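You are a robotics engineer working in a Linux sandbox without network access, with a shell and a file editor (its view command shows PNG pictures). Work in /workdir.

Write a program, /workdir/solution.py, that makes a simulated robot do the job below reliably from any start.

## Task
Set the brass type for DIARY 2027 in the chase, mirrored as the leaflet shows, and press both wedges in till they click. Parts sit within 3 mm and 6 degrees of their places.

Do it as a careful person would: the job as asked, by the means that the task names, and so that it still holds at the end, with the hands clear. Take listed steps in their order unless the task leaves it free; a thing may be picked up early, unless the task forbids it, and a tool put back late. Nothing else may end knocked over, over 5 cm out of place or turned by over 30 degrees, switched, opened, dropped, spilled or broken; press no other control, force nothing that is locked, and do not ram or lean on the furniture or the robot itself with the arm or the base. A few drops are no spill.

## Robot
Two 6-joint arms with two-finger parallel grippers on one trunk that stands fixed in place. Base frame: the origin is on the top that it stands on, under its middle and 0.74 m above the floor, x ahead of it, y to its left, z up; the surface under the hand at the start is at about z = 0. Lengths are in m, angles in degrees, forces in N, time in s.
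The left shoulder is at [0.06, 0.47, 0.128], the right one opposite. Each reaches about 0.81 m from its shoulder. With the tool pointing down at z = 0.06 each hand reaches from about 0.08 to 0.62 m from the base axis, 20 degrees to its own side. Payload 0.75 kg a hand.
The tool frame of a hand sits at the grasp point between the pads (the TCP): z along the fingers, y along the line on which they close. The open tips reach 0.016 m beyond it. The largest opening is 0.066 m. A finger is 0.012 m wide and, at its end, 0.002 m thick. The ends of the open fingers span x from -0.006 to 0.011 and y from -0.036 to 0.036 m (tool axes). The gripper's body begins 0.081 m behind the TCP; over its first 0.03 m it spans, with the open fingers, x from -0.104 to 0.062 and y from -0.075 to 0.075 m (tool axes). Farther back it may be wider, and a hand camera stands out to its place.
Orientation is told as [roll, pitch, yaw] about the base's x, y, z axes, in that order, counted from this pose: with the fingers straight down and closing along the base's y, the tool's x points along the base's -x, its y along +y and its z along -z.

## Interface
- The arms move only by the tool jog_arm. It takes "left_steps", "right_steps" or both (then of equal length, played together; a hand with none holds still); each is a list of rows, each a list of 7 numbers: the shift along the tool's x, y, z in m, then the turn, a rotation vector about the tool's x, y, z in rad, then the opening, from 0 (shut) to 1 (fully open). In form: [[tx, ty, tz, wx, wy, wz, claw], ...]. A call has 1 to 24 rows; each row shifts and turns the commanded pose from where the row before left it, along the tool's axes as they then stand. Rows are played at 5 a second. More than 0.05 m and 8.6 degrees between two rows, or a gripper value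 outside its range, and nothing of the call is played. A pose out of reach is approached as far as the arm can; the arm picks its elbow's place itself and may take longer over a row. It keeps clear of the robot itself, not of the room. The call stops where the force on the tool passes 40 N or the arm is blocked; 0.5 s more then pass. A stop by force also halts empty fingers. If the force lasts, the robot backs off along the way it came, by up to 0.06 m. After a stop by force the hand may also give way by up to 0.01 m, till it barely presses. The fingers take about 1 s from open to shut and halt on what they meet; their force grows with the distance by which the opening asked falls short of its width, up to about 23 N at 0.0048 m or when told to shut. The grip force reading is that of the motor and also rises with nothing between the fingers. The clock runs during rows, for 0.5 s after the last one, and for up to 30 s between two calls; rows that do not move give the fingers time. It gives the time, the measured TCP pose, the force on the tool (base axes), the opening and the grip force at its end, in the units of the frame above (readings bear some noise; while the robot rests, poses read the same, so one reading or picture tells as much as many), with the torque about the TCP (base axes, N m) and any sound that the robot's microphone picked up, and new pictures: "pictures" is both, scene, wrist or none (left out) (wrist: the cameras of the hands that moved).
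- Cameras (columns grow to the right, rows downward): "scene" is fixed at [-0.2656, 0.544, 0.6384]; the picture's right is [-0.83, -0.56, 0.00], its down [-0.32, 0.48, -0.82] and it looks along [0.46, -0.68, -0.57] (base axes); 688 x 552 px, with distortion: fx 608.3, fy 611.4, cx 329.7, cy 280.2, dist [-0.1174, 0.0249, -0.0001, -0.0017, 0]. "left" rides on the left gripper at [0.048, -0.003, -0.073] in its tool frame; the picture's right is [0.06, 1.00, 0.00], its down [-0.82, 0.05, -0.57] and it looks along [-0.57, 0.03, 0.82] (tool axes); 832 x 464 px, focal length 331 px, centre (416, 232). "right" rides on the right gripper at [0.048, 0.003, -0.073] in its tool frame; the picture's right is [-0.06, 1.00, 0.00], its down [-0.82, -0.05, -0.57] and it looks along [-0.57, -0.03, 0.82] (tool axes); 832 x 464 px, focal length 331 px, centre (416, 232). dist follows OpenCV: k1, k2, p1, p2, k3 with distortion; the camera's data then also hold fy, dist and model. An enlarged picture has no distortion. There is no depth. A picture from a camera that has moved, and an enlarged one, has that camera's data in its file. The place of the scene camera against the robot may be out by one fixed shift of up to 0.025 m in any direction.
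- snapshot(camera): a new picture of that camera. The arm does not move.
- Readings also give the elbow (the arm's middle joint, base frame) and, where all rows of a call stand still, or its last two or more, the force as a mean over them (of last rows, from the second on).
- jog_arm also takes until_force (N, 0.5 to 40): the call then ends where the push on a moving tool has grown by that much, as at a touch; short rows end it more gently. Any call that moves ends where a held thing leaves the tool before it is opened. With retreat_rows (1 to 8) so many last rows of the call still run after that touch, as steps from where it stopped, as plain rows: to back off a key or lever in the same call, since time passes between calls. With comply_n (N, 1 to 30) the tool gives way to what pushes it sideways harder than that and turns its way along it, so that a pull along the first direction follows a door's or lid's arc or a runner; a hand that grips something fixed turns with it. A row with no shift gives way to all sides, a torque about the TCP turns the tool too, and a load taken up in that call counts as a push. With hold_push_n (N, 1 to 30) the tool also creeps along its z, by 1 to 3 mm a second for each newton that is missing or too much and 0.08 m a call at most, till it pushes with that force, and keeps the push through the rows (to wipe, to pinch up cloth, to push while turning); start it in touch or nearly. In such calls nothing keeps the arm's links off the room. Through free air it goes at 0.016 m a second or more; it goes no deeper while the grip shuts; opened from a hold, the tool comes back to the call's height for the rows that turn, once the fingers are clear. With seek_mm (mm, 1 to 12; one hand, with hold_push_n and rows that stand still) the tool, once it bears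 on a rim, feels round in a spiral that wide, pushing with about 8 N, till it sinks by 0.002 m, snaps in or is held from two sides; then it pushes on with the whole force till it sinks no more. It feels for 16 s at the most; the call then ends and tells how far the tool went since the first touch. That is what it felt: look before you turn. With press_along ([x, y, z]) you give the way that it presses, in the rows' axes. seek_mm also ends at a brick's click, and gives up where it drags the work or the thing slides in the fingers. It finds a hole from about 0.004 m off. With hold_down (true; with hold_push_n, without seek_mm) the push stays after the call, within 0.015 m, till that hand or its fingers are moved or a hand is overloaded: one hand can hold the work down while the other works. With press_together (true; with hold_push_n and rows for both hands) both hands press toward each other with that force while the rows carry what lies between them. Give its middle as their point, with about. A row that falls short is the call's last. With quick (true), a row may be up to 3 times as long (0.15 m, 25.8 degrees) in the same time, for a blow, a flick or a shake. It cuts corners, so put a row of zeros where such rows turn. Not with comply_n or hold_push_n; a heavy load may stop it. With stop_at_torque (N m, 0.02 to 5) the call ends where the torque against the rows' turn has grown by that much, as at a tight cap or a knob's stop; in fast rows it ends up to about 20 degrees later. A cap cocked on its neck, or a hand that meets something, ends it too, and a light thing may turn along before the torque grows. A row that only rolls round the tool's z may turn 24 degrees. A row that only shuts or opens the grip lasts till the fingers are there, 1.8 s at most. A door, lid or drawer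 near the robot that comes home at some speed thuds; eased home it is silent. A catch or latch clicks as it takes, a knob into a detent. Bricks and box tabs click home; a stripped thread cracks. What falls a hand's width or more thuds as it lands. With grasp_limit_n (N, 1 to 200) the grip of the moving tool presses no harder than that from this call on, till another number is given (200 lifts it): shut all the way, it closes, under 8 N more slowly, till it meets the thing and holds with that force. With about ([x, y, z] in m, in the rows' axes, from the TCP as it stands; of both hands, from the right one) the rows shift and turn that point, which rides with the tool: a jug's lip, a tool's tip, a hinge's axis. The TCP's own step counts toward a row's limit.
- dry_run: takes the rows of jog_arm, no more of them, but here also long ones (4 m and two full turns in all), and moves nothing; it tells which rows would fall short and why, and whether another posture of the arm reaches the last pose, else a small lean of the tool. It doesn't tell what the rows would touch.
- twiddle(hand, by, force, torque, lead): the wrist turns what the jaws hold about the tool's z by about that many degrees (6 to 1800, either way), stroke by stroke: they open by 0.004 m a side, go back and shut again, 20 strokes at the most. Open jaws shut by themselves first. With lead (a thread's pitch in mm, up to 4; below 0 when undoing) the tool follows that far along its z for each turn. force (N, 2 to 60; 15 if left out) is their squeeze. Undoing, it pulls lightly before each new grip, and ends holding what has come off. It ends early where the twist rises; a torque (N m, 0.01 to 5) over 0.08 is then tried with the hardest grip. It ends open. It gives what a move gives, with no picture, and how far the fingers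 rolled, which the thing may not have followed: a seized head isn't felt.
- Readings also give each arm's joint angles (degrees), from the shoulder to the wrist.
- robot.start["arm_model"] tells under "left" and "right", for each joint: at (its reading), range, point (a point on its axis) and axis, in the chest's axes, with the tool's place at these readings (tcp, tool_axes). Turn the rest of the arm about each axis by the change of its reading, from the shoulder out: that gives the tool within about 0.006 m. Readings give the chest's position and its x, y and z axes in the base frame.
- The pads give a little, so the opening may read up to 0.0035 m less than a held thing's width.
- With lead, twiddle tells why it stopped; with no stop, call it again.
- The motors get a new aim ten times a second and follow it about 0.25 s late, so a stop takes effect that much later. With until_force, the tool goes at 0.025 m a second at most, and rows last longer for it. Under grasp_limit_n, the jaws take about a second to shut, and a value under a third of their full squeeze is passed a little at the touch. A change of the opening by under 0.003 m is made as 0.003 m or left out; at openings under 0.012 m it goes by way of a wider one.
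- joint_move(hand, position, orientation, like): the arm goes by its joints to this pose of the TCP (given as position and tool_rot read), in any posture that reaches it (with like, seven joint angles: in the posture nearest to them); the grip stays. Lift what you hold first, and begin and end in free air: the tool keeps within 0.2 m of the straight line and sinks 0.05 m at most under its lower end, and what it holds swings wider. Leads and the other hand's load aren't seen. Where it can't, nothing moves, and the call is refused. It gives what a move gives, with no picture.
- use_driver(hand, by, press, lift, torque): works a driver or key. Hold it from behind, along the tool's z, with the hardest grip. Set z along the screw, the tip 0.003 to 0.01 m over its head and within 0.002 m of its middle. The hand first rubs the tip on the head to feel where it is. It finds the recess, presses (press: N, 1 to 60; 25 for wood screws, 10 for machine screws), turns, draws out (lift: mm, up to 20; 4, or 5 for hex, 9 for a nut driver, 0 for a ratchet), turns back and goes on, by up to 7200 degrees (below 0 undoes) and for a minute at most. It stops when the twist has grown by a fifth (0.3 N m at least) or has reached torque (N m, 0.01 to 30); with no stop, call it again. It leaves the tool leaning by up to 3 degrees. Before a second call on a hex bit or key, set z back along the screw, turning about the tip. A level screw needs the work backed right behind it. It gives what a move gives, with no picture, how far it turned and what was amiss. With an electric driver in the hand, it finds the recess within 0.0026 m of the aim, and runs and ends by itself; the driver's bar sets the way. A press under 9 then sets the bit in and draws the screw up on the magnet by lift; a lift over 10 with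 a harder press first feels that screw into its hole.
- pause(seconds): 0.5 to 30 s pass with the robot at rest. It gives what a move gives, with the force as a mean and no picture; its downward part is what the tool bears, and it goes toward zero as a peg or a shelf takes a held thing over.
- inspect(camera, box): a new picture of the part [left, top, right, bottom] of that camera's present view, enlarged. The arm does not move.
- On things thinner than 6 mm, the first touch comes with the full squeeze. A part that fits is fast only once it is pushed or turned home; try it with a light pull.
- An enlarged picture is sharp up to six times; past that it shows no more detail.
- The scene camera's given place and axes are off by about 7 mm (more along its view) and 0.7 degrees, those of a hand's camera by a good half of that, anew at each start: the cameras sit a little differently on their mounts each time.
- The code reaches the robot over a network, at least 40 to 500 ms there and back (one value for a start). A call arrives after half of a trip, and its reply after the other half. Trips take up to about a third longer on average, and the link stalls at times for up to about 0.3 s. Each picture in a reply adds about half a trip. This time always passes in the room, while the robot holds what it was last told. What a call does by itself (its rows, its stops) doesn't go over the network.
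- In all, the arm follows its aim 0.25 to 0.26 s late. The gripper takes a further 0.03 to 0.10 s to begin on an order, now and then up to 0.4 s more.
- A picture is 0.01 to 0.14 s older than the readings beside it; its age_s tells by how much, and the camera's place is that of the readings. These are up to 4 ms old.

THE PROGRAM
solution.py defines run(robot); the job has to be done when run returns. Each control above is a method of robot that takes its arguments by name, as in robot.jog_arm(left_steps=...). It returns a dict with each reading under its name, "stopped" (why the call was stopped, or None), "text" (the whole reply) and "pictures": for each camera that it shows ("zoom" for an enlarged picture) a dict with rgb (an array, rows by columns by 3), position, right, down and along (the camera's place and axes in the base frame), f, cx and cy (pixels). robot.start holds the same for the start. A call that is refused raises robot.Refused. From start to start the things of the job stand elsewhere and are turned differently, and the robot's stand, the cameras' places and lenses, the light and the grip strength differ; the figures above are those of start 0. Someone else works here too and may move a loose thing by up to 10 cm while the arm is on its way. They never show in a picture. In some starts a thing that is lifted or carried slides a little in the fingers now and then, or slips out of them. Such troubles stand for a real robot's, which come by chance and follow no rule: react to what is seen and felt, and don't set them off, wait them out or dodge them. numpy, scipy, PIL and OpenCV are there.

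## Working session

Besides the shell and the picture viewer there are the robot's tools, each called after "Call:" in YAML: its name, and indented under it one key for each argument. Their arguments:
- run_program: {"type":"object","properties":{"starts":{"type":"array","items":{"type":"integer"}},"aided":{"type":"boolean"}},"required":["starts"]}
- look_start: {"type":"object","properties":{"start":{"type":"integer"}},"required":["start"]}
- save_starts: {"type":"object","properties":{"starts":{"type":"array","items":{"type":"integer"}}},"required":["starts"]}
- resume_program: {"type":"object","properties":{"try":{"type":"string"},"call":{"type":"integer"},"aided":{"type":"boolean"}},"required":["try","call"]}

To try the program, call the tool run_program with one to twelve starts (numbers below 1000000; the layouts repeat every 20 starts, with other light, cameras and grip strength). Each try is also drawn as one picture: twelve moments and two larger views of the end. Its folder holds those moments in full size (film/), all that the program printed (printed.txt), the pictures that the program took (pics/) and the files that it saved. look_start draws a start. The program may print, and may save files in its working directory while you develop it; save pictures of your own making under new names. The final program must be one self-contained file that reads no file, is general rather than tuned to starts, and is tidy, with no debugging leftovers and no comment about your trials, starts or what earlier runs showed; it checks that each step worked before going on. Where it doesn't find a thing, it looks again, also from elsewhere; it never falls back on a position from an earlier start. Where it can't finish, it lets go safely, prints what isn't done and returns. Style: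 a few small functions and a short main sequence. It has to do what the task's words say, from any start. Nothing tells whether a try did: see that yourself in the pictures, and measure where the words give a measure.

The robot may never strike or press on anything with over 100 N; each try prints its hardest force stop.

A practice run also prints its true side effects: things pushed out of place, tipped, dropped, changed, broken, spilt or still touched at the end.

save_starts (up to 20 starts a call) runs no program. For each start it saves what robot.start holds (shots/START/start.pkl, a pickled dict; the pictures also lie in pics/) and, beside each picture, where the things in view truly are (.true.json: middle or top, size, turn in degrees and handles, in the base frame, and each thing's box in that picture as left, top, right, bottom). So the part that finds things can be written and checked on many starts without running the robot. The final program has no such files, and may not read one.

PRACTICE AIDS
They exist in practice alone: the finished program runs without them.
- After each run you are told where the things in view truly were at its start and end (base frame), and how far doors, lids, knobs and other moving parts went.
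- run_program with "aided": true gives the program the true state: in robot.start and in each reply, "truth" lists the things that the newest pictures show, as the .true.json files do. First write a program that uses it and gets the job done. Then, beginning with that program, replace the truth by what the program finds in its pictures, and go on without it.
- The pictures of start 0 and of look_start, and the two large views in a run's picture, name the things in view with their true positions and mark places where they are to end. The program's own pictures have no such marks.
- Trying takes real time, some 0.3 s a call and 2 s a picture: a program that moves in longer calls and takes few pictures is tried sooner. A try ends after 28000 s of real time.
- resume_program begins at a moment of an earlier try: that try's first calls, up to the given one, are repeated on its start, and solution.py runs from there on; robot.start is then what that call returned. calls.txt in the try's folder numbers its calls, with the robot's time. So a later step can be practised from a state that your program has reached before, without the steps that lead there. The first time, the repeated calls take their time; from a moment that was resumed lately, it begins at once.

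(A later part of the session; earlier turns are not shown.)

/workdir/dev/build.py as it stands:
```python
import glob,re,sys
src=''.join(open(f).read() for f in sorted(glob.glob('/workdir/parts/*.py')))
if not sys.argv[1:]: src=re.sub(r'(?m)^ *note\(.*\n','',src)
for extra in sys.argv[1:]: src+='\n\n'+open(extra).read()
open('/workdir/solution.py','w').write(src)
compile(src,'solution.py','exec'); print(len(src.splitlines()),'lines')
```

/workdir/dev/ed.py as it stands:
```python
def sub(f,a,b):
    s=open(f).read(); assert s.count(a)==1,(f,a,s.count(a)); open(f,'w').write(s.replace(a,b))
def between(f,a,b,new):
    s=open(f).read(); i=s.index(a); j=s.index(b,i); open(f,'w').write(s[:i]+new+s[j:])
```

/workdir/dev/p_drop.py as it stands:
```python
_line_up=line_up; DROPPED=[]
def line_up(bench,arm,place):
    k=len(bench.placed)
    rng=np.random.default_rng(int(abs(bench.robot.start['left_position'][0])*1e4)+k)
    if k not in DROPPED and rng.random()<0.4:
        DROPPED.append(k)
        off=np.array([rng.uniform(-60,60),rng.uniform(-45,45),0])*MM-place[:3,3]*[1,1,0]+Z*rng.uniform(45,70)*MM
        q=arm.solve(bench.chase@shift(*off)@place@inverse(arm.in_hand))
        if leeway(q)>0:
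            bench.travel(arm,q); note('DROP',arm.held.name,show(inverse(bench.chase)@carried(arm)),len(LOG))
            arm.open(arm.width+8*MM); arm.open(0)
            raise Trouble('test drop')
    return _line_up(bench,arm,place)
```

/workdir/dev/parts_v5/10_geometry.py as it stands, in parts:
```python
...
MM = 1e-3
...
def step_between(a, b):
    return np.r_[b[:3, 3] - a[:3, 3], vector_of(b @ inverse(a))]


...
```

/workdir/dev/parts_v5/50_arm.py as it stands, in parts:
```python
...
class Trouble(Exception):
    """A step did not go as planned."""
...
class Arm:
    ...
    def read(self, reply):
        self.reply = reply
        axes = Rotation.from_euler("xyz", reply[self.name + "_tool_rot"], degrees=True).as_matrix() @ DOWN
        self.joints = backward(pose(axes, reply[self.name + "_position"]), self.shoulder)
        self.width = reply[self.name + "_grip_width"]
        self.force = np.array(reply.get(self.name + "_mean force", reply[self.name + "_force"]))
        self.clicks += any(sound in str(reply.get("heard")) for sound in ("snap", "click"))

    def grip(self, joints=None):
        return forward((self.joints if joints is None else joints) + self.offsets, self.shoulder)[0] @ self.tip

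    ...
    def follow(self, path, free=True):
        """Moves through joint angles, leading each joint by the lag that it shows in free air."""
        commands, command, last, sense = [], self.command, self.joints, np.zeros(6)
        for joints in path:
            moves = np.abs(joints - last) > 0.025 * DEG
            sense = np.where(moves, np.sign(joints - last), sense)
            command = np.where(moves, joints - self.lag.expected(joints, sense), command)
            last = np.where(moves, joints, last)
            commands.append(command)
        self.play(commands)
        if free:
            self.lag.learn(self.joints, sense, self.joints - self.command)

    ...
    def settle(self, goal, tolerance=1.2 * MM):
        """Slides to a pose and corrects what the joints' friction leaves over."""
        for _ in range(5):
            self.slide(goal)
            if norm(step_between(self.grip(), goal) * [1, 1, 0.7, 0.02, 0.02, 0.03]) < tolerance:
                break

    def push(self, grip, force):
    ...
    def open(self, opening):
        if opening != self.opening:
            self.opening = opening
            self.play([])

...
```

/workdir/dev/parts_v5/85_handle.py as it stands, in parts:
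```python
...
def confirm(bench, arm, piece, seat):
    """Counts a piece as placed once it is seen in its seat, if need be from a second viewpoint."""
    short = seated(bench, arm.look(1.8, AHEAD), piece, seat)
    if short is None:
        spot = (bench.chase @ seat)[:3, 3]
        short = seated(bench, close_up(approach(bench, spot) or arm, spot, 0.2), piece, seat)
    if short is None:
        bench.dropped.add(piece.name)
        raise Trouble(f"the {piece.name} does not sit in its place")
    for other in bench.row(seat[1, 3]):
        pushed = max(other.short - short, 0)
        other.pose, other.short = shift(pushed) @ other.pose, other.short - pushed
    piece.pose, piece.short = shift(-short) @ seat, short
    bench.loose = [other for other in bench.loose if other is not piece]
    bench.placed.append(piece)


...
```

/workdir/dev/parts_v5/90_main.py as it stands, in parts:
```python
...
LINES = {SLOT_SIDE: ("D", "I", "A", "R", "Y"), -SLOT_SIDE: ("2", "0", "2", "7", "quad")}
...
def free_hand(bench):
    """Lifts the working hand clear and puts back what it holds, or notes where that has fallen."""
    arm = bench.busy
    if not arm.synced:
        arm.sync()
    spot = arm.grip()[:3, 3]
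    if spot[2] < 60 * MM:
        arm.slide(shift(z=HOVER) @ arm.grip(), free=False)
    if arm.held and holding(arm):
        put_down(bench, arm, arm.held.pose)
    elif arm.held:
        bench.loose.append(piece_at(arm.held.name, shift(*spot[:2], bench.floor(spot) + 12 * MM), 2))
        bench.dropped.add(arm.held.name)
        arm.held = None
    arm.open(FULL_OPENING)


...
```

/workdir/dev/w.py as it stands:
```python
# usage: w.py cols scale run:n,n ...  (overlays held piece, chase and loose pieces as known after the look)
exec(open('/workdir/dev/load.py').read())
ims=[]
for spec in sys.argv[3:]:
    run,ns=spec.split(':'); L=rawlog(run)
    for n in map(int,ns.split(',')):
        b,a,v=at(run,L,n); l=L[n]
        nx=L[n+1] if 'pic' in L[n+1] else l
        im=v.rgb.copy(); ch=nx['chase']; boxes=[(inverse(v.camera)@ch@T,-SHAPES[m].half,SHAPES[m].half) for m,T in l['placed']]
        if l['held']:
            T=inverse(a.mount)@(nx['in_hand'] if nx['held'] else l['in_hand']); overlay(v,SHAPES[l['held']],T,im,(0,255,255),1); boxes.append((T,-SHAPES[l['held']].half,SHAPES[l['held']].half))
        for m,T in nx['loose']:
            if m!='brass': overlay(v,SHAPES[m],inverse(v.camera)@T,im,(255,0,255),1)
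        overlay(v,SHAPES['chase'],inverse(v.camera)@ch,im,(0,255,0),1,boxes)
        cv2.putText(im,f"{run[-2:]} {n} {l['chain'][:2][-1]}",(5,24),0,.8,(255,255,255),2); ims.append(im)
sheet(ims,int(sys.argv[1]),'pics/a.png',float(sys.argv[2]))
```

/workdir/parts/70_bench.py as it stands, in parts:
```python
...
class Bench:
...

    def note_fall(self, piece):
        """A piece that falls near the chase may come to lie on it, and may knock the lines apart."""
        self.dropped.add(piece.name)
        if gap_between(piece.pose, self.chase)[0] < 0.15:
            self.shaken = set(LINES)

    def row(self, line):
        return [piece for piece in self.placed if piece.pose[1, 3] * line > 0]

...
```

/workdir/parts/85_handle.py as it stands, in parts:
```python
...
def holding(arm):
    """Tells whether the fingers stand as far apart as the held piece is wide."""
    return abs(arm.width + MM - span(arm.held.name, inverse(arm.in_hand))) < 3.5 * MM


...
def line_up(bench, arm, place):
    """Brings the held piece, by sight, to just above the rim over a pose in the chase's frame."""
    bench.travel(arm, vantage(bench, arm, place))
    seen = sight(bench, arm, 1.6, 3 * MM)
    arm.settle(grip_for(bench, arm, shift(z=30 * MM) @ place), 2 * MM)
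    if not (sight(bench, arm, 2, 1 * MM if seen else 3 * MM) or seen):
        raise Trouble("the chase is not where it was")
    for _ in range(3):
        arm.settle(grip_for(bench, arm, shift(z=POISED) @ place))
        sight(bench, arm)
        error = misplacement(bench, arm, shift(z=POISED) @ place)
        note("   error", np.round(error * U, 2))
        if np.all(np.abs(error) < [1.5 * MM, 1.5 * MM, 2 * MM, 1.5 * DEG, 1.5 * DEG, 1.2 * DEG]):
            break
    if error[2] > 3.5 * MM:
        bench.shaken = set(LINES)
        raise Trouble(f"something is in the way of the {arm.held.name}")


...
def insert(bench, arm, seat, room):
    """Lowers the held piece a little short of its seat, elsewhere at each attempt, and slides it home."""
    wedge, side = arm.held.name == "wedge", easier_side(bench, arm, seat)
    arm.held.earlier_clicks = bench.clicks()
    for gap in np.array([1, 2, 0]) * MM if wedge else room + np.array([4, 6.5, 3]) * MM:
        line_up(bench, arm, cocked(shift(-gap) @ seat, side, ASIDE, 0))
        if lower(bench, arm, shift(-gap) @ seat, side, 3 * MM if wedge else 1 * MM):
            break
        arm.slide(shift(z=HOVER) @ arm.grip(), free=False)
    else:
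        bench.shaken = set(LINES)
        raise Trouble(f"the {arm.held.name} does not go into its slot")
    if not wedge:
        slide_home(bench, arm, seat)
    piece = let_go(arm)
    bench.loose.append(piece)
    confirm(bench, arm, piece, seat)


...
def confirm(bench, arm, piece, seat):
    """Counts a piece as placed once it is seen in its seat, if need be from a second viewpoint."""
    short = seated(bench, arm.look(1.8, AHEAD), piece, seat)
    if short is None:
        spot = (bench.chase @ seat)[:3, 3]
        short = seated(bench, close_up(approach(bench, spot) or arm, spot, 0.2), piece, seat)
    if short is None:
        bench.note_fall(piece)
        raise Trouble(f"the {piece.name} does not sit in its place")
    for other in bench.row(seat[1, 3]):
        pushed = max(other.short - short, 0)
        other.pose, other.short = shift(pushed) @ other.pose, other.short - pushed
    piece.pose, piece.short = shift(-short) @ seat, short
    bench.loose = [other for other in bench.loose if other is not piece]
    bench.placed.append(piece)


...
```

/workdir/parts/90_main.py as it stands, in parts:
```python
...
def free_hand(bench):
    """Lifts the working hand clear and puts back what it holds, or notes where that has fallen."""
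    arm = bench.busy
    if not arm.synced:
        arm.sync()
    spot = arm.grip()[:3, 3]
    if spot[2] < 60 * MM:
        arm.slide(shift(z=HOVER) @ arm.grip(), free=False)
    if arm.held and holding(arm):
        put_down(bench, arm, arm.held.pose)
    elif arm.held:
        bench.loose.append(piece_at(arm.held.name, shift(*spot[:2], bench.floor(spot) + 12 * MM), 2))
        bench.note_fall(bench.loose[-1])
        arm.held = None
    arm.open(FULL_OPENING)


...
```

View /workdir/pics/a.png

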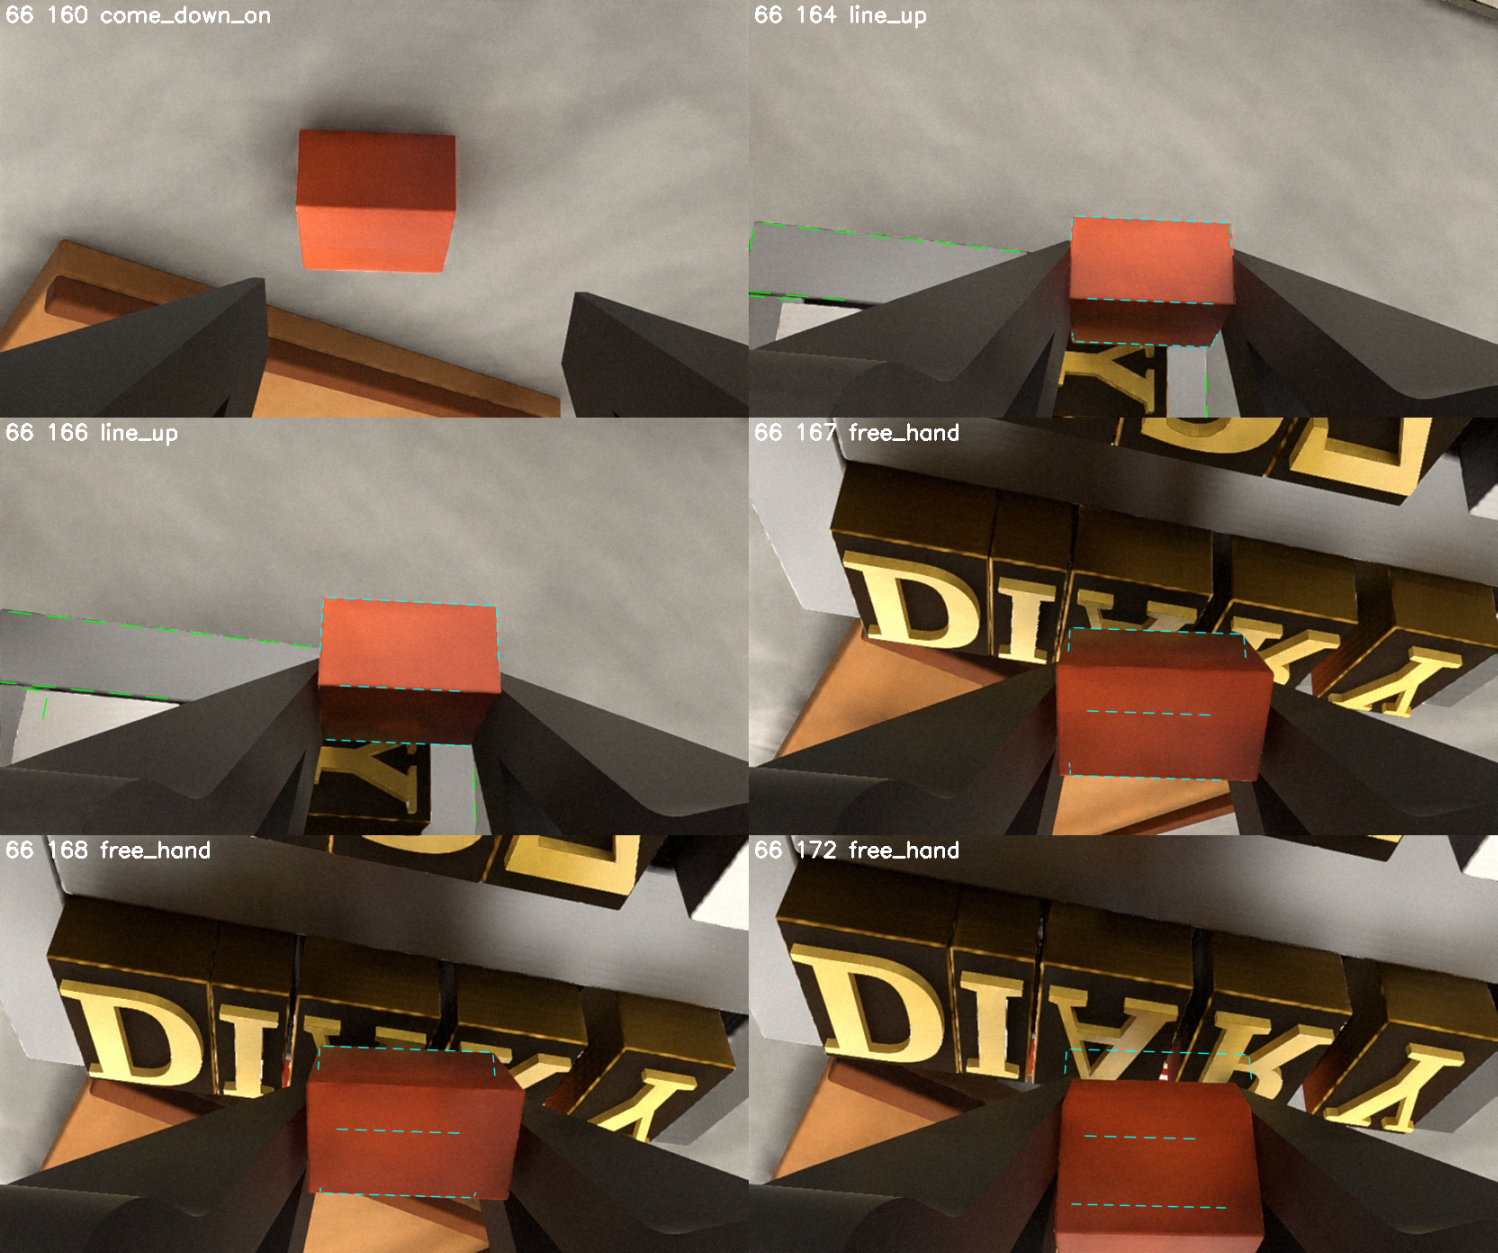

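```bash
cd /workdir && cat > dev/t45.py <<'EOF'
import pickle,glob,numpy as np,collections
np.set_printoptions(suppress=True,linewidth=200)
for run in sorted(glob.glob('runs/02[1345]_*')):
    M=pickle.load(open(run+'/log.pkl','rb'))[-1]['moves']; G=collections.defaultdict(list)
    for m in M:
        c=m['chain']
        if m['stopped']: continue
        if 'sweep' in c: G['sweep'].append(m['force'])
        elif 'settle' in c: G[c[c.index('settle')+1]].append(m['force'])
    s=run[5:]
    for k in ('sweep','come_down_on','line_up','put_down'):
        if G[k]:
            F=np.array(G[k]); s+=f" | {k} z {np.percentile(F[:,2],2):.0f} {np.percentile(F[:,2],98):.0f} {F[:,2].max():.0f} xy {np.linalg.norm(F[:,:2],axis=1).max():.0f}"
    print(s)
EOF
python dev/t45.py
```

```text
021_start56 | sweep z -5 3 4 xy 9 | come_down_on z -2 2 2 xy 7 | line_up z -3 1 2 xy 5 | put_down z -2 8 8 xy 2
021_start57 | sweep z -4 2 3 xy 9 | come_down_on z -2 2 2 xy 5 | line_up z -3 2 2 xy 7 | put_down z 2 2 2 xy 1
021_start62 | sweep z -4 2 2 xy 8 | come_down_on z -2 2 2 xy 7 | line_up z -1 2 2 xy 4 | put_down z -2 2 2 xy 2
021_start63 | sweep z -4 2 2 xy 9 | come_down_on z -2 2 2 xy 7 | line_up z -2 1 2 xy 7 | put_down z -0 1 1 xy 4
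021_start64 | sweep z -4 3 4 xy 8 | come_down_on z -1 2 2 xy 6 | line_up z -3 1 1 xy 5 | put_down z 2 2 2 xy 1
021_start65 | sweep z -4 2 4 xy 8 | come_down_on z -2 2 2 xy 8 | line_up z -3 1 2 xy 7 | put_down z -3 1 1 xy 5
021_start66 | sweep z -3 2 2 xy 9 | come_down_on z -2 2 2 xy 7 | line_up z -3 1 2 xy 9 | put_down z -2 1 1 xy 5
021_start67 | sweep z -4 3 3 xy 9 | come_down_on z -2 2 2 xy 5 | line_up z -3 2 2 xy 6 | put_down z -0 2 2 xy 5
021_start68 | sweep z -5 2 4 xy 9 | come_down_on z -2 2 2 xy 9 | line_up z -2 2 2 xy 5 | put_down z -1 2 2 xy 3
021_start70 | sweep z -4 2 2 xy 8 | come_down_on z -2 2 5 xy 6 | line_up z -2 2 2 xy 7 | put_down z 1 1 2 xy 0
021_start80 | sweep z -4 4 4 xy 9 | come_down_on z -2 2 2 xy 6 | line_up z -3 1 1 xy 6
021_start81 | sweep z -3 2 4 xy 8 | come_down_on z -2 2 2 xy 6 | line_up z -3 1 1 xy 7 | put_down z -2 1 1 xy 2
023_start65 | sweep z -4 4 4 xy 9 | come_down_on z -2 2 2 xy 8 | line_up z -2 2 2 xy 7 | put_down z 0 1 1 xy 1
023_start66 | sweep z -3 2 3 xy 7 | come_down_on z -2 2 2 xy 7 | line_up z -3 1 1 xy 7 | put_down z -3 1 1 xy 3
023_start67 | sweep z -4 2 4 xy 7 | come_down_on z -2 2 2 xy 7 | line_up z -2 1 1 xy 5 | put_down z -1 1 1 xy 1
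023_start68 | sweep z -4 3 4 xy 9 | come_down_on z -1 3 5 xy 7 | line_up z -2 2 2 xy 4 | put_down z 0 2 2 xy 1
023_start70 | sweep z -4 3 3 xy 7 | come_down_on z -2 2 2 xy 6 | line_up z -1 1 1 xy 4 | put_down z 0 1 1 xy 1
024_start66 | sweep z -3 2 2 xy 7 | come_down_on z -1 4 5 xy 8 | line_up z -2 1 1 xy 8 | put_down z 0 1 1 xy 1
024_start70 | sweep z -4 2 3 xy 11 | come_down_on z -2 2 3 xy 8 | line_up z -2 29 37 xy 9 | put_down z -2 19 28 xy 9
024_start72 | sweep z -3 2 2 xy 8 | come_down_on z -1 2 5 xy 6 | line_up z -2 1 2 xy 6 | put_down z -1 2 2 xy 3
024_start73 | sweep z -4 2 4 xy 9 | come_down_on z -2 2 2 xy 8 | line_up z -3 1 2 xy 5 | put_down z -3 1 1 xy 4
024_start74 | sweep z -4 2 4 xy 8 | come_down_on z -2 2 2 xy 7 | line_up z -1 1 1 xy 6 | put_down z -2 1 1 xy 4
025_start66 | sweep z -3 12 23 xy 8 | come_down_on z -1 2 2 xy 8 | line_up z -3 24 24 xy 7 | put_down z 1 36 36 xy 14
025_start73 | sweep z -4 2 4 xy 9 | come_down_on z -1 2 2 xy 6 | line_up z -2 2 2 xy 6
025_start74 | sweep z -4 3 4 xy 8 | come_down_on z -2 2 2 xy 7 | line_up z -3 28 28 xy 7 | put_down z -1 21 22 xy 8
```

```bash
cd /workdir && cat > /tmp/e4.py <<'EOF'
exec(open('/workdir/dev/ed.py').read())
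f='parts/50_arm.py'
sub(f,'''        if free:
            self.lag.learn''','''        if free and not self.leans():
            self.lag.learn''')
sub(f,'''    def grip(self, joints=None):''','''    def leans(self):
        return self.force[2] > 7

    def grip(self, joints=None):''')
sub(f,'''            if norm(step_between(self.grip(), goal) * [1, 1, 0.7, 0.02, 0.02, 0.03]) < tolerance:
                break
''','''            error = step_between(self.grip(), goal)
            if self.leans() and error[2] < -2.5 * MM:
                raise Trouble(f"the {self.name} hand has come down on something")
            if norm(error * [1, 1, 0.7, 0.02, 0.02, 0.03]) < tolerance:
                break
''')
f='parts/85_handle.py'
sub(f,'''    if error[2] > 3.5 * MM:
        bench.shaken = set(LINES)
        raise Trouble(f"something is in the way of the {arm.held.name}")
''','')
sub(f,'''        bench.shaken = set(LINES)
        raise Trouble(f"the {arm.held.name} does not go''','''        raise Trouble(f"the {arm.held.name} does not go''')
sub(f,'''        bench.note_fall(piece)
''','''        bench.dropped.add(piece.name)
        bench.shaken = set(LINES)
''')
f='parts/70_bench.py'
between(f,'    def note_fall','    def row(','')
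f='parts/90_main.py'
sub(f,'''        bench.note_fall(bench.loose[-1])
''','''        bench.dropped.add(arm.held.name)
''')
sub(f,'''    if arm.held and holding(arm):
''','''    if arm.held and norm(spot - bench.chase[:3, 3]) < 0.16:
        bench.shaken = set(LINES)
    if arm.held and holding(arm):
''')
EOF
python /tmp/e4.py; cat > dev/t46.py <<'EOF'
import pickle,glob,numpy as np
np.set_printoptions(suppress=True,linewidth=200)
for run in sorted(glob.glob('runs/02[1345]_*')):
    M=pickle.load(open(run+'/log.pkl','rb'))[-1]['moves']
    for i,m in enumerate(M):
        if m['force'][2]>5.5 and ('settle' in m['chain'] or 'sweep' in m['chain']) and run[5:] not in ('024_start70','025_start66','025_start74'): print(run,m['pic'],m['chain'][:6],m['force'],np.round(m['grip'][:3,3]*1e3,1),np.round(M[i-1]['grip'][:3,3]*1e3,1),np.round(M[i+1]['grip'][:3,3]*1e3,1))
EOF
python dev/t46.py; python dev/w.py 3 0.6 025_start73:51,100,142 025_start74:51,146,160
```

```text
runs/021_start56 98 ['follow', 'slide', 'settle', 'put_down', 'free_hand', 'persist'] [ 0.47 -0.68  8.41] [237.6 -67.6  14.4] [239.6 -73.8  60.9] [238.7 -70.8  22.1]
```

View /workdir/pics/a.png

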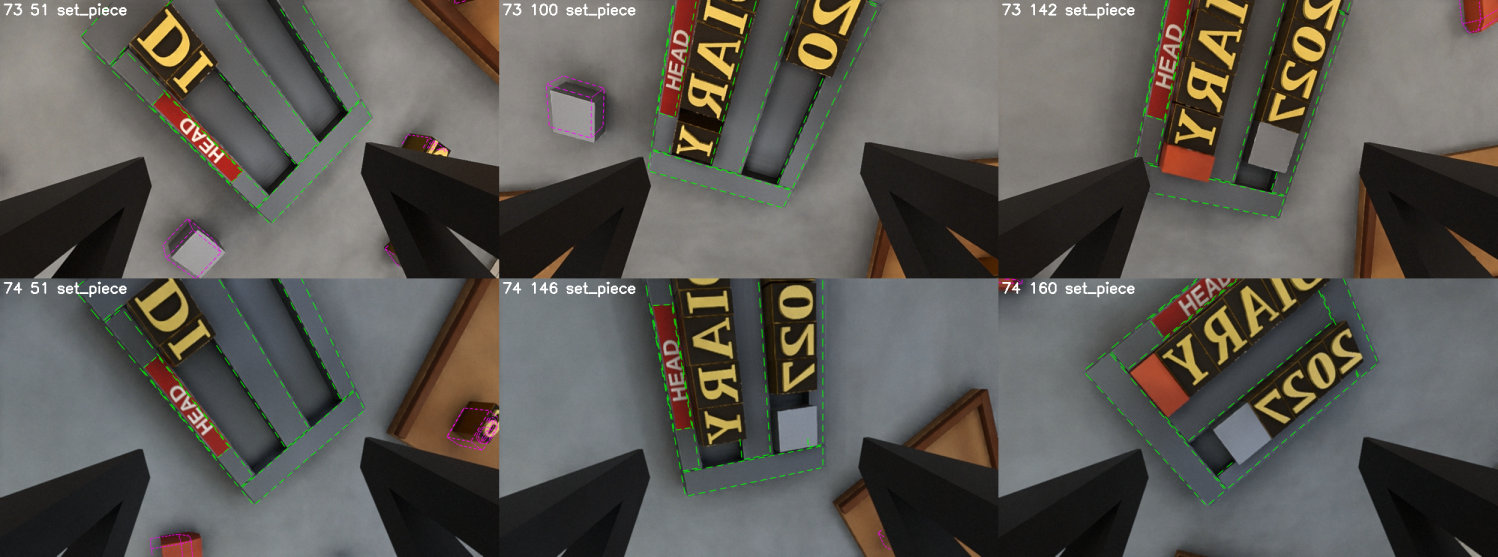

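```bash
cd /workdir && cat > dev/p_mix.py <<'EOF'
_run2=run
def run(robot):
    exec(KNOCK if abs(robot.start['left_position'][0]-LEFT66)<1e-9 else DROP, globals()); _run2(robot)
EOF
python - <<'EOF'
import pickle,glob
L=pickle.load(open('/workdir/runs/025_start66/log.pkl','rb'))
print(open('/workdir/runs/025_start66/calls.txt').read()[:300])
EOF
python dev/build.py dev/logging.inc dev/p_drop.py
```

```text
1 0.8 s joint_move
2 4.9 s jog_arm
3 8.9 s jog_arm
4 9.8 s joint_move
5 13.7 s jog_arm
6 13.8 s inspect
7 19.5 s jog_arm
8 25.0 s jog_arm
9 25.1 s inspect
10 28.9 s jog_arm
11 32.4 s jog_arm
12 35.8 s jog_arm
13 39.2 s jog_arm
14 39.4 s inspect
15 43.4 s jog_arm
16 47.0 s jog_arm
17 47.1 s inspect
1
2009 lines
```

Call:
run_program:
  starts: [70,74,46,69,71,75]

```text
start 70: the program ran to its end; ended at 3742 s after 1445 calls; force stops 0; side effects: none; picture: runs/026_start70/film.png
truly, at the start (base frame, m): type chase middle [0.21, -0.035, 0.01], turned -90.0 degrees; type letter d middle [0.036, 0.12, 0.012], turned 40.0 degrees; type letter i middle [0.397, 0.099, 0.012], turned -44.0 degrees; type letter a middle [0.242, 0.163, 0.02], turned 13.0 degrees; type letter r middle [0.418, 0.21, 0.012], turned 13.0 degrees; type letter y middle [0.088, 0.066, 0.012], turned -120.0 degrees; type figure two middle [0.271, -0.214, 0.02], turned -100.0 degrees; type figure nought middle [0.313, -0.13, 0.012], turned 115.0 degrees; type figure two middle [0.051, -0.197, 0.012], turned 128.0 degrees; type figure seven middle [0.072, -0.075, 0.012], turned 9.0 degrees; blank quad middle [0.317, -0.459, 0.01], turned 49.0 degrees; locking wedge middle [0.357, -0.014, 0.007], turned -63.0 degrees; locking wedge middle [0.082, -0.021, 0.007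], turned -94.0 degrees; type figure six middle [0.244, -0.261, 0.02], turned -76.0 degrees; figure galley middle [0.297, -0.313, 0.007], turned -76.0 degrees; type letter e middle [0.298, 0.198, 0.02], turned -87.0 degrees
truly, at the end (base frame, m): type chase middle [0.21, -0.035, 0.01], turned -90.0 degrees; type letter d middle [0.233, -0.079, 0.022], turned -90.0 degrees; type letter i middle [0.233, -0.063, 0.022], turned -90.0 degrees; type letter a middle [0.233, -0.047, 0.022], turned -90.0 degrees; type letter r middle [0.233, -0.026, 0.022], turned -90.0 degrees; type letter y middle [0.233, -0.006, 0.022], turned -90.0 degrees; type figure two middle [0.187, -0.046, 0.022], turned -90.0 degrees; type figure nought middle [0.187, -0.063, 0.022], turned -90.0 degrees; type figure two middle [0.187, -0.081, 0.022], turned -90.0 degrees; type figure seven middle [0.187, -0.028, 0.022], turned -90.0 degrees; blank quad middle [0.187, -0.007, 0.02], turned 90.0 degrees; locking wedge middle [0.187, 0.012, 0.023], turned 90.0 degrees; locking wedge middle [0.233, 0.012, 0.023], turned 90.0 degrees; type letter p middle [0.229, 0.304, 0.02], turned -85.0 degrees; figure galley middle [0.297, -0.313, 0.007], turned -76.0 degrees; type figure six middle [0.244, -0.261, 0.02], turned -76.0 degrees
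Trouble: test drop
Trouble: test drop
Trouble: test drop
Trouble: test drop
Trouble: test drop
Trouble: the right arm did not get there: stopped in row 6 (right hand): the held thing left the tool; the commanded pose is now the measured one
Trouble: test drop
Trouble: test drop
Trouble: the left arm did not get there: stopped in row 7 (left hand): the held thing left the tool; the commanded pose is now the measured one
Trouble: test drop
Trouble: test drop
Trouble: test drop
placed 12 clicks [2, 0]

start 74: the program ran to its end; ended at 2368 s after 1108 calls; force stops 0; side effects: none; picture: runs/026_start74/film.png
truly, at the start (base frame, m): type chase middle [0.294, -0.081, 0.01], turned 62.0 degrees; type letter d middle [0.187, 0.019, 0.012], turned -51.0 degrees; type letter i middle [0.394, 0.191, 0.02], turned -21.0 degrees; type letter a middle [0.323, 0.326, 0.012], turned -177.0 degrees; type letter r middle [0.307, 0.138, 0.02], turned -135.0 degrees; type letter y middle [0.505, -0.075, 0.012], turned 159.0 degrees; type figure two middle [0.18, -0.231, 0.012], turned 101.0 degrees; type figure nought middle [0.409, -0.126, 0.012], turned 132.0 degrees; type figure two middle [0.559, -0.295, 0.012], turned -60.0 degrees; type figure seven middle [0.352, -0.402, 0.02], turned -30.0 degrees; blank quad middle [0.239, -0.438, 0.01], turned 11.0 degrees; locking wedge middle [0.463, 0.164, 0.007], turned -130.0 degrees; locking wedge middle [0.166, -0.091, 0.007], turned -64.0 degrees; type letter e middle [0.37, 0.135, 0.02], turned -93.0 degrees; letter galley middle [0.344, 0.164, 0.007], turned -94.0 degrees; figure galley middle [0.375, -0.33, 0.007], turned -90.0 degrees
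truly, at the end (base frame, m): type chase middle [0.294, -0.079, 0.01], turned 62.0 degrees; type letter d middle [0.294, -0.029, 0.022], turned 62.0 degrees; type letter i middle [0.287, -0.043, 0.022], turned 62.0 degrees; type letter a middle [0.279, -0.057, 0.022], turned 62.0 degrees; type letter r middle [0.269, -0.076, 0.022], turned 62.0 degrees; type letter y middle [0.26, -0.094, 0.022], turned 62.0 degrees; type figure two middle [0.32, -0.08, 0.022], turned 62.0 degrees; type figure nought middle [0.328, -0.065, 0.022], turned -118.0 degrees; type figure two middle [0.336, -0.049, 0.022], turned 62.0 degrees; type figure seven middle [0.311, -0.095, 0.022], turned 62.0 degrees; blank quad middle [0.301, -0.114, 0.02], turned 62.0 degrees; locking wedge middle [0.251, -0.109, 0.023], turned 62.0 degrees; locking wedge middle [0.292, -0.131, 0.023], turned 63.0 degrees; figure galley middle [0.375, -0.33, 0.007], turned -90.0 degrees; type figure six middle [0.337, -0.266, 0.02], turned -90.0 degrees; type letter p middle [0.313, 0.248, 0.02], turned -92.0 degrees
Trouble: test drop
Trouble: the D can't be found
Trouble: the Y does not lie as it did
Trouble: test drop
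Trouble: test drop
Trouble: the 2 is not seen between the fingers
Trouble: test drop
placed 12 clicks [0, 2]

start 46: the program ran to its end; ended at 2045 s after 800 calls; force stops 0; side effects: none; picture: runs/026_start46/film.png
truly, at the start (base frame, m): type chase middle [0.352, 0.042, 0.01], turned -173.0 degrees; type letter d middle [0.499, 0.028, 0.012], turned 177.0 degrees; type letter i middle [0.281, 0.329, 0.006], turned 109.0 degrees; type letter a middle [0.5, 0.163, 0.012], turned 161.0 degrees; type letter r middle [0.431, 0.472, 0.012], turned 104.0 degrees; type letter y middle [0.268, 0.44, 0.012], turned -88.0 degrees; type figure two middle [0.21, -0.188, 0.012], turned 64.0 degrees; type figure nought middle [0.489, -0.124, 0.012], turned 120.0 degrees; type figure two middle [0.18, -0.093, 0.012], turned -142.0 degrees; type figure seven middle [0.209, -0.043, 0.012], turned -47.0 degrees; blank quad middle [0.442, -0.315, 0.018], turned 35.0 degrees; locking wedge middle [0.358, -0.085, 0.007], turned -49.0 degrees; locking wedge middle [0.208, 0.086, 0.007], turned 1.0 degrees; type letter e middle [0.403, 0.233, 0.02], turned -89.0 degrees; type figure six middle [0.368, -0.199, 0.02], turned -84.0 degrees; letter galley middle [0.375, 0.26, 0.007], turned -90.0 degrees
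truly, at the end (base frame, m): type chase middle [0.352, 0.042, 0.01], turned -173.0 degrees; type letter d middle [0.311, 0.014, 0.022], turned -173.0 degrees; type letter i middle [0.327, 0.016, 0.022], turned -173.0 degrees; type letter a middle [0.343, 0.018, 0.022], turned -173.0 degrees; type letter r middle [0.363, 0.02, 0.022], turned -173.0 degrees; type letter y middle [0.384, 0.023, 0.022], turned -173.0 degrees; type figure two middle [0.252, 0.116, 0.012], turned 90.0 degrees; type figure nought middle [0.231, -0.026, 0.009], turned -139.0 degrees; type figure two middle [0.304, 0.06, 0.022], turned -173.0 degrees; type figure seven middle [0.209, -0.043, 0.012], turned -47.0 degrees; blank quad middle [0.442, -0.315, 0.018], turned 35.0 degrees; locking wedge middle [0.367, -0.09, 0.007], turned -22.0 degrees; locking wedge middle [0.208, 0.086, 0.007], turned 1.0 degrees; type letter p middle [0.337, 0.341, 0.02], turned -87.0 degrees; letter galley middle [0.375, 0.26, 0.007], turned -90.0 degrees; figure galley middle [0.412, -0.259, 0.007], turned -84.0 degrees
Trouble: test drop
Trouble: the left arm did not get there: stopped in row 6 (left hand): the held thing left the tool; the commanded pose is now the measured one
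Trouble: test drop
Trouble: test drop
Trouble: test drop
Trouble: the 0 does not lie as it did
Trouble: the 0 does not lie as it did
Trouble: the 0 does not lie as it did
Trouble: the 0 does not lie as it did
Trouble: the 0 can't be found
Trouble: the 0 does not lie as it did
Not done: set the 0, set the 2, set the 7, set the quad, set the upper wedge, press the upper wedge, set the lower wedge, press the lower wedge
placed 6 clicks [0, 0]

start 69: the program ran to its end; ended at 2594 s after 1277 calls; force stops 0; side effects: none; picture: runs/026_start69/film.png
truly, at the start (base frame, m): type chase middle [0.26, -0.035, 0.01], turned -90.0 degrees; type letter d middle [0.275, 0.13, 0.02], turned 93.0 degrees; type letter i middle [0.199, -0.14, 0.012], turned 62.0 degrees; type letter a middle [0.207, 0.263, 0.012], turned -179.0 degrees; type letter r middle [0.137, 0.01, 0.012], turned 164.0 degrees; type letter y middle [0.346, 0.239, 0.02], turned -50.0 degrees; type figure two middle [0.143, -0.346, 0.012], turned 63.0 degrees; type figure nought middle [0.384, -0.088, 0.012], turned -14.0 degrees; type figure two middle [0.436, -0.07, 0.012], turned 50.0 degrees; type figure seven middle [0.361, 0.002, 0.012], turned -40.0 degrees; blank quad middle [0.457, -0.37, 0.01], turned 114.0 degrees; locking wedge middle [0.439, 0.13, 0.007], turned 3.0 degrees; locking wedge middle [0.434, -0.199, 0.007], turned 155.0 degrees; figure galley middle [0.325, -0.28, 0.007], turned -90.0 degrees; type figure six middle [0.287, -0.216, 0.02], turned -90.0 degrees; type letter e middle [0.353, 0.183, 0.02], turned -89.0 degrees
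truly, at the end (base frame, m): type chase middle [0.263, -0.037, 0.01], turned -96.0 degrees; type letter d middle [0.281, -0.083, 0.022], turned -96.0 degrees; type letter i middle [0.283, -0.067, 0.022], turned 84.0 degrees; type letter a middle [0.285, -0.051, 0.022], turned -96.0 degrees; type letter r middle [0.287, -0.03, 0.022], turned -96.0 degrees; type letter y middle [0.289, -0.01, 0.022], turned -96.0 degrees; type figure two middle [0.235, -0.08, 0.022], turned -96.0 degrees; type figure nought middle [0.237, -0.062, 0.022], turned 84.0 degrees; type figure two middle [0.239, -0.045, 0.022], turned -96.0 degrees; type figure seven middle [0.241, -0.028, 0.022], turned -96.0 degrees; blank quad middle [0.243, -0.007, 0.02], turned -96.0 degrees; locking wedge middle [0.291, 0.008, 0.023], turned 83.0 degrees; locking wedge middle [0.246, 0.013, 0.023], turned -96.0 degrees; type letter p middle [0.287, 0.291, 0.02], turned -87.0 degrees; figure galley middle [0.325, -0.281, 0.007], turned -90.0 degrees; type figure six middle [0.287, -0.216, 0.02], turned -90.0 degrees
Trouble: test drop
Trouble: test drop
Trouble: test drop
Trouble: the 2 is not seen between the fingers
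Trouble: test drop
Trouble: test drop
Trouble: the quad's width shows that it lies the other way round
Trouble: test drop
Trouble: test drop
placed 12 clicks [1, 1]

start 71: the program ran to its end; ended at 1704 s after 802 calls; force stops 0; side effects: none; picture: runs/026_start71/film.png
truly, at the start (base frame, m): type chase middle [0.187, 0.049, 0.01], turned -128.0 degrees; type letter d middle [0.491, 0.27, 0.012], turned -6.0 degrees; type letter i middle [0.479, 0.099, 0.012], turned 2.0 degrees; type letter a middle [0.246, 0.24, 0.012], turned -136.0 degrees; type letter r middle [0.471, 0.192, 0.012], turned -150.0 degrees; type letter y middle [0.32, 0.188, 0.012], turned -179.0 degrees; type figure two middle [0.325, 0.072, 0.012], turned 145.0 degrees; type figure nought middle [0.374, 0.046, 0.012], turned -128.0 degrees; type figure two middle [0.42, -0.029, 0.02], turned -153.0 degrees; type figure seven middle [0.145, -0.184, 0.012], turned -85.0 degrees; blank quad middle [0.254, -0.146, 0.01], turned 88.0 degrees; locking wedge middle [0.526, 0.381, 0.007], turned 69.0 degrees; locking wedge middle [0.496, -0.156, 0.007], turned -120.0 degrees; type figure six middle [0.337, -0.066, 0.02], turned -90.0 degrees; figure galley middle [0.375, -0.13, 0.007], turned -90.0 degrees; type letter e middle [0.403, 0.333, 0.02], turned -89.0 degrees
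truly, at the end (base frame, m): type chase middle [0.187, 0.049, 0.01], turned -128.0 degrees; type letter d middle [0.178, 0.0, 0.022], turned -128.0 degrees; type letter i middle [0.188, 0.012, 0.022], turned -128.0 degrees; type letter a middle [0.198, 0.025, 0.022], turned -128.0 degrees; type letter r middle [0.211, 0.041, 0.022], turned -128.0 degrees; type letter y middle [0.223, 0.058, 0.022], turned -128.0 degrees; type figure two middle [0.141, 0.027, 0.022], turned -128.0 degrees; type figure nought middle [0.151, 0.041, 0.022], turned -128.0 degrees; type figure two middle [0.162, 0.054, 0.022], turned -128.0 degrees; type figure seven middle [0.173, 0.069, 0.022], turned -129.0 degrees; blank quad middle [0.186, 0.085, 0.02], turned -129.0 degrees; locking wedge middle [0.198, 0.1, 0.023], turned 52.0 degrees; locking wedge middle [0.234, 0.072, 0.023], turned 52.0 degrees; type letter p middle [0.337, 0.441, 0.02], turned -87.0 degrees; letter galley middle [0.375, 0.36, 0.007], turned -90.0 degrees; type letter e middle [0.403, 0.333, 0.02], turned -89.0 degrees
Trouble: test drop
Trouble: test drop
Trouble: test drop
Trouble: test drop
placed 12 clicks [2, 0]

start 75: the program ran to its end; ended at 1552 s after 762 calls; force stops 0; side effects: none; picture: runs/026_start75/film.png
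truly, at the start (base frame, m): type chase middle [0.172, -0.026, 0.01], turned -49.0 degrees; type letter d middle [0.316, 0.198, 0.02], turned -44.0 degrees; type letter i middle [0.361, 0.324, 0.02], turned 122.0 degrees; type letter a middle [0.387, -0.054, 0.012], turned 148.0 degrees; type letter r middle [0.208, 0.09, 0.012], turned -91.0 degrees; type letter y middle [0.303, 0.046, 0.012], turned -18.0 degrees; type figure two middle [0.138, -0.221, 0.012], turned 30.0 degrees; type figure nought middle [0.379, -0.372, 0.02], turned -89.0 degrees; type figure two middle [0.386, -0.119, 0.012], turned 110.0 degrees; type figure seven middle [0.294, -0.046, 0.012], turned -92.0 degrees; blank quad middle [0.335, -0.36, 0.018], turned -17.0 degrees; locking wedge middle [0.431, -0.158, 0.007], turned 83.0 degrees; locking wedge middle [0.513, -0.324, 0.007], turned 160.0 degrees; type figure six middle [0.287, -0.216, 0.02], turned -90.0 degrees; type letter e middle [0.391, 0.205, 0.02], turned -84.0 degrees; leaflet middle [0.573, -0.057, 0.133], turned -89.0 degrees
truly, at the end (base frame, m): type chase middle [0.172, -0.026, 0.01], turned -49.0 degrees; type letter d middle [0.218, -0.044, 0.022], turned -49.0 degrees; type letter i middle [0.208, -0.032, 0.022], turned 131.0 degrees; type letter a middle [0.197, -0.02, 0.022], turned -49.0 degrees; type letter r middle [0.183, -0.004, 0.022], turned -49.0 degrees; type letter y middle [0.17, 0.011, 0.022], turned -49.0 degrees; type figure two middle [0.161, -0.049, 0.022], turned -49.0 degrees; type figure nought middle [0.173, -0.062, 0.022], turned -49.0 degrees; type figure two middle [0.185, -0.075, 0.022], turned -49.0 degrees; type figure seven middle [0.15, -0.035, 0.022], turned -49.0 degrees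; blank quad middle [0.136, -0.02, 0.02], turned -49.0 degrees; locking wedge middle [0.158, 0.025, 0.023], turned -48.0 degrees; locking wedge middle [0.123, -0.005, 0.023], turned -48.0 degrees; type letter p middle [0.316, 0.308, 0.02], turned -83.0 degrees; figure galley middle [0.325, -0.28, 0.007], turned -90.0 degrees; type figure six middle [0.287, -0.216, 0.02], turned -90.0 degrees
Trouble: test drop
Trouble: test drop
Trouble: the Y does not lie as it did
Trouble: test drop
placed 12 clicks [0, 2]
```

```bash
cd /workdir && grep -v -E "^   (held|chase|error|lower|home|press|TEXT)" runs/026_start46/notes.txt | awk '/DROP 0/{c=1} c' | cut -c1-190 | head -70
```

```text
DROP 0 [ 56.3  19.7  86.3  -9.4  -0.3 180. ] 150
TROUBLE test drop 1421 1386
   odd 151 0.05
   odd 152 0.04
   examine 0 167 [3.3 3.  1.2 0.7] [0.08 0.13 0.23 0.17] [219.7 -35.3  12.3  90.    0.  -65. ]
   examine 0 168 [ 2.6  1.7  0.7 -5.1] [0.18 0.08 0.13 0.17] [227.  -28.5   9.3  82.6  89.7 -58.1]
   closed -0.023 97 [ 0.   2.1  1.2  0.1 -0.1  0.2] [ 3.51 -4.15 -0.83]
0 right [227.  -28.5   9.3  82.6  89.7 -58.1] seat [ 0.59  0.48 -0.64] 1539
   hover 171 0.15 [19.8 14.5 -0.6  0.1  0.2  2.8]
TROUBLE the 0 does not lie as it did 1579 1590
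   odd 173 0.06
   odd 174 0.05
   examine 0 176 [ 4.   1.9  1.4 -0.9] [0.29 0.06 0.07 0.11] [228.3 -28.6  10.2 171.   89.9  30.7]
   examine 0 177 [ 5.4  2.   0.1 -0.8] [0.29 0.06 0.05 0.07] [228.3 -28.6  10.2 171.   89.9  30.7]
0 right [228.3 -28.6  10.2 171.   89.9  30.7] seat [ 0.59  0.49 -0.64] 1626
   hover 178 0.14 [18.2 16.5 -0.7  0.1 -0.   2.3]
TROUBLE the 0 does not lie as it did 1579 1639
   odd 180 0.04
   odd 181 0.04
   examine 0 183 [ 3.8  3.6  1.4 -3.9] [0.08 0.27 0.13 0.08] [217.5 -39.6  12.5  90.    0.1 -71.1]
   examine 0 184 [ 4.9  0.2 -0.2 -2.4] [0.27 0.08 0.13 0.07] [ 228.3  -28.7   10.5  -12.6   89.8 -152.5]
0 right [ 228.3  -28.7   10.5  -12.6   89.8 -152.5] seat [ 0.58  0.49 -0.65] 1675
   hover 185 0.16 [14.7 11.  -0.7 -0.  -0.2  1.8]
TROUBLE the 0 does not lie as it did 1579 1689
   odd 187 0.06
   odd 188 0.03
   examine 0 190 [ 2.8  2.2 -0.1 -0.3 -3.3] [0.26 0.07 0.05 0.06 0.08] [228.3 -28.6   9.8 164.5  89.9  24. ]
0 right [228.3 -28.6   9.8 164.5  89.9  24. ] seat [ 0.59  0.49 -0.64] 1717
   hover 191 0.12 [15.9 10.9 -0.2 -0.  -0.  -0.5]
TROUBLE the 0 does not lie as it did 1579 1733
   odd 193 0.05
   odd 194 0.04
   examine 0 196 [ 3.4  1.3  1.2 -1.1] [0.28 0.06 0.1  0.06] [228.1 -29.1  10.3  63.7  89.9 -76.7]
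   examine 0 197 [ 7.4  2.9 -1.7] [0.16 0.15 0.15] [226.  -28.7  10.1  90.5  89.9 -49.9]
TROUBLE the 0 can't be found 1912 1984
   odd 235 0.06
   odd 236 0.04
   examine 0 238 [3.9 3.1 2.4] [0.27 0.06 0.09] [ 228.1  -28.7    9.6   21.7   89.8 -118.4]
   examine 0 239 [7.9 3.  0.6] [0.27 0.06 0.09] [ 228.1  -28.7    9.6   21.7   89.8 -118.4]
0 right [ 228.1  -28.7    9.6   21.7   89.8 -118.4] seat [ 0.59  0.49 -0.64] 2018
   hover 240 0.16 [17.3  9.8  0.1  0.2 -0.   2.4]
TROUBLE the 0 does not lie as it did 1912 2028
```

```bash
cd /workdir && python dev/w.py 2 0.9 026_start46:167,168,171,176,177,178
```

```text
(no output)
```

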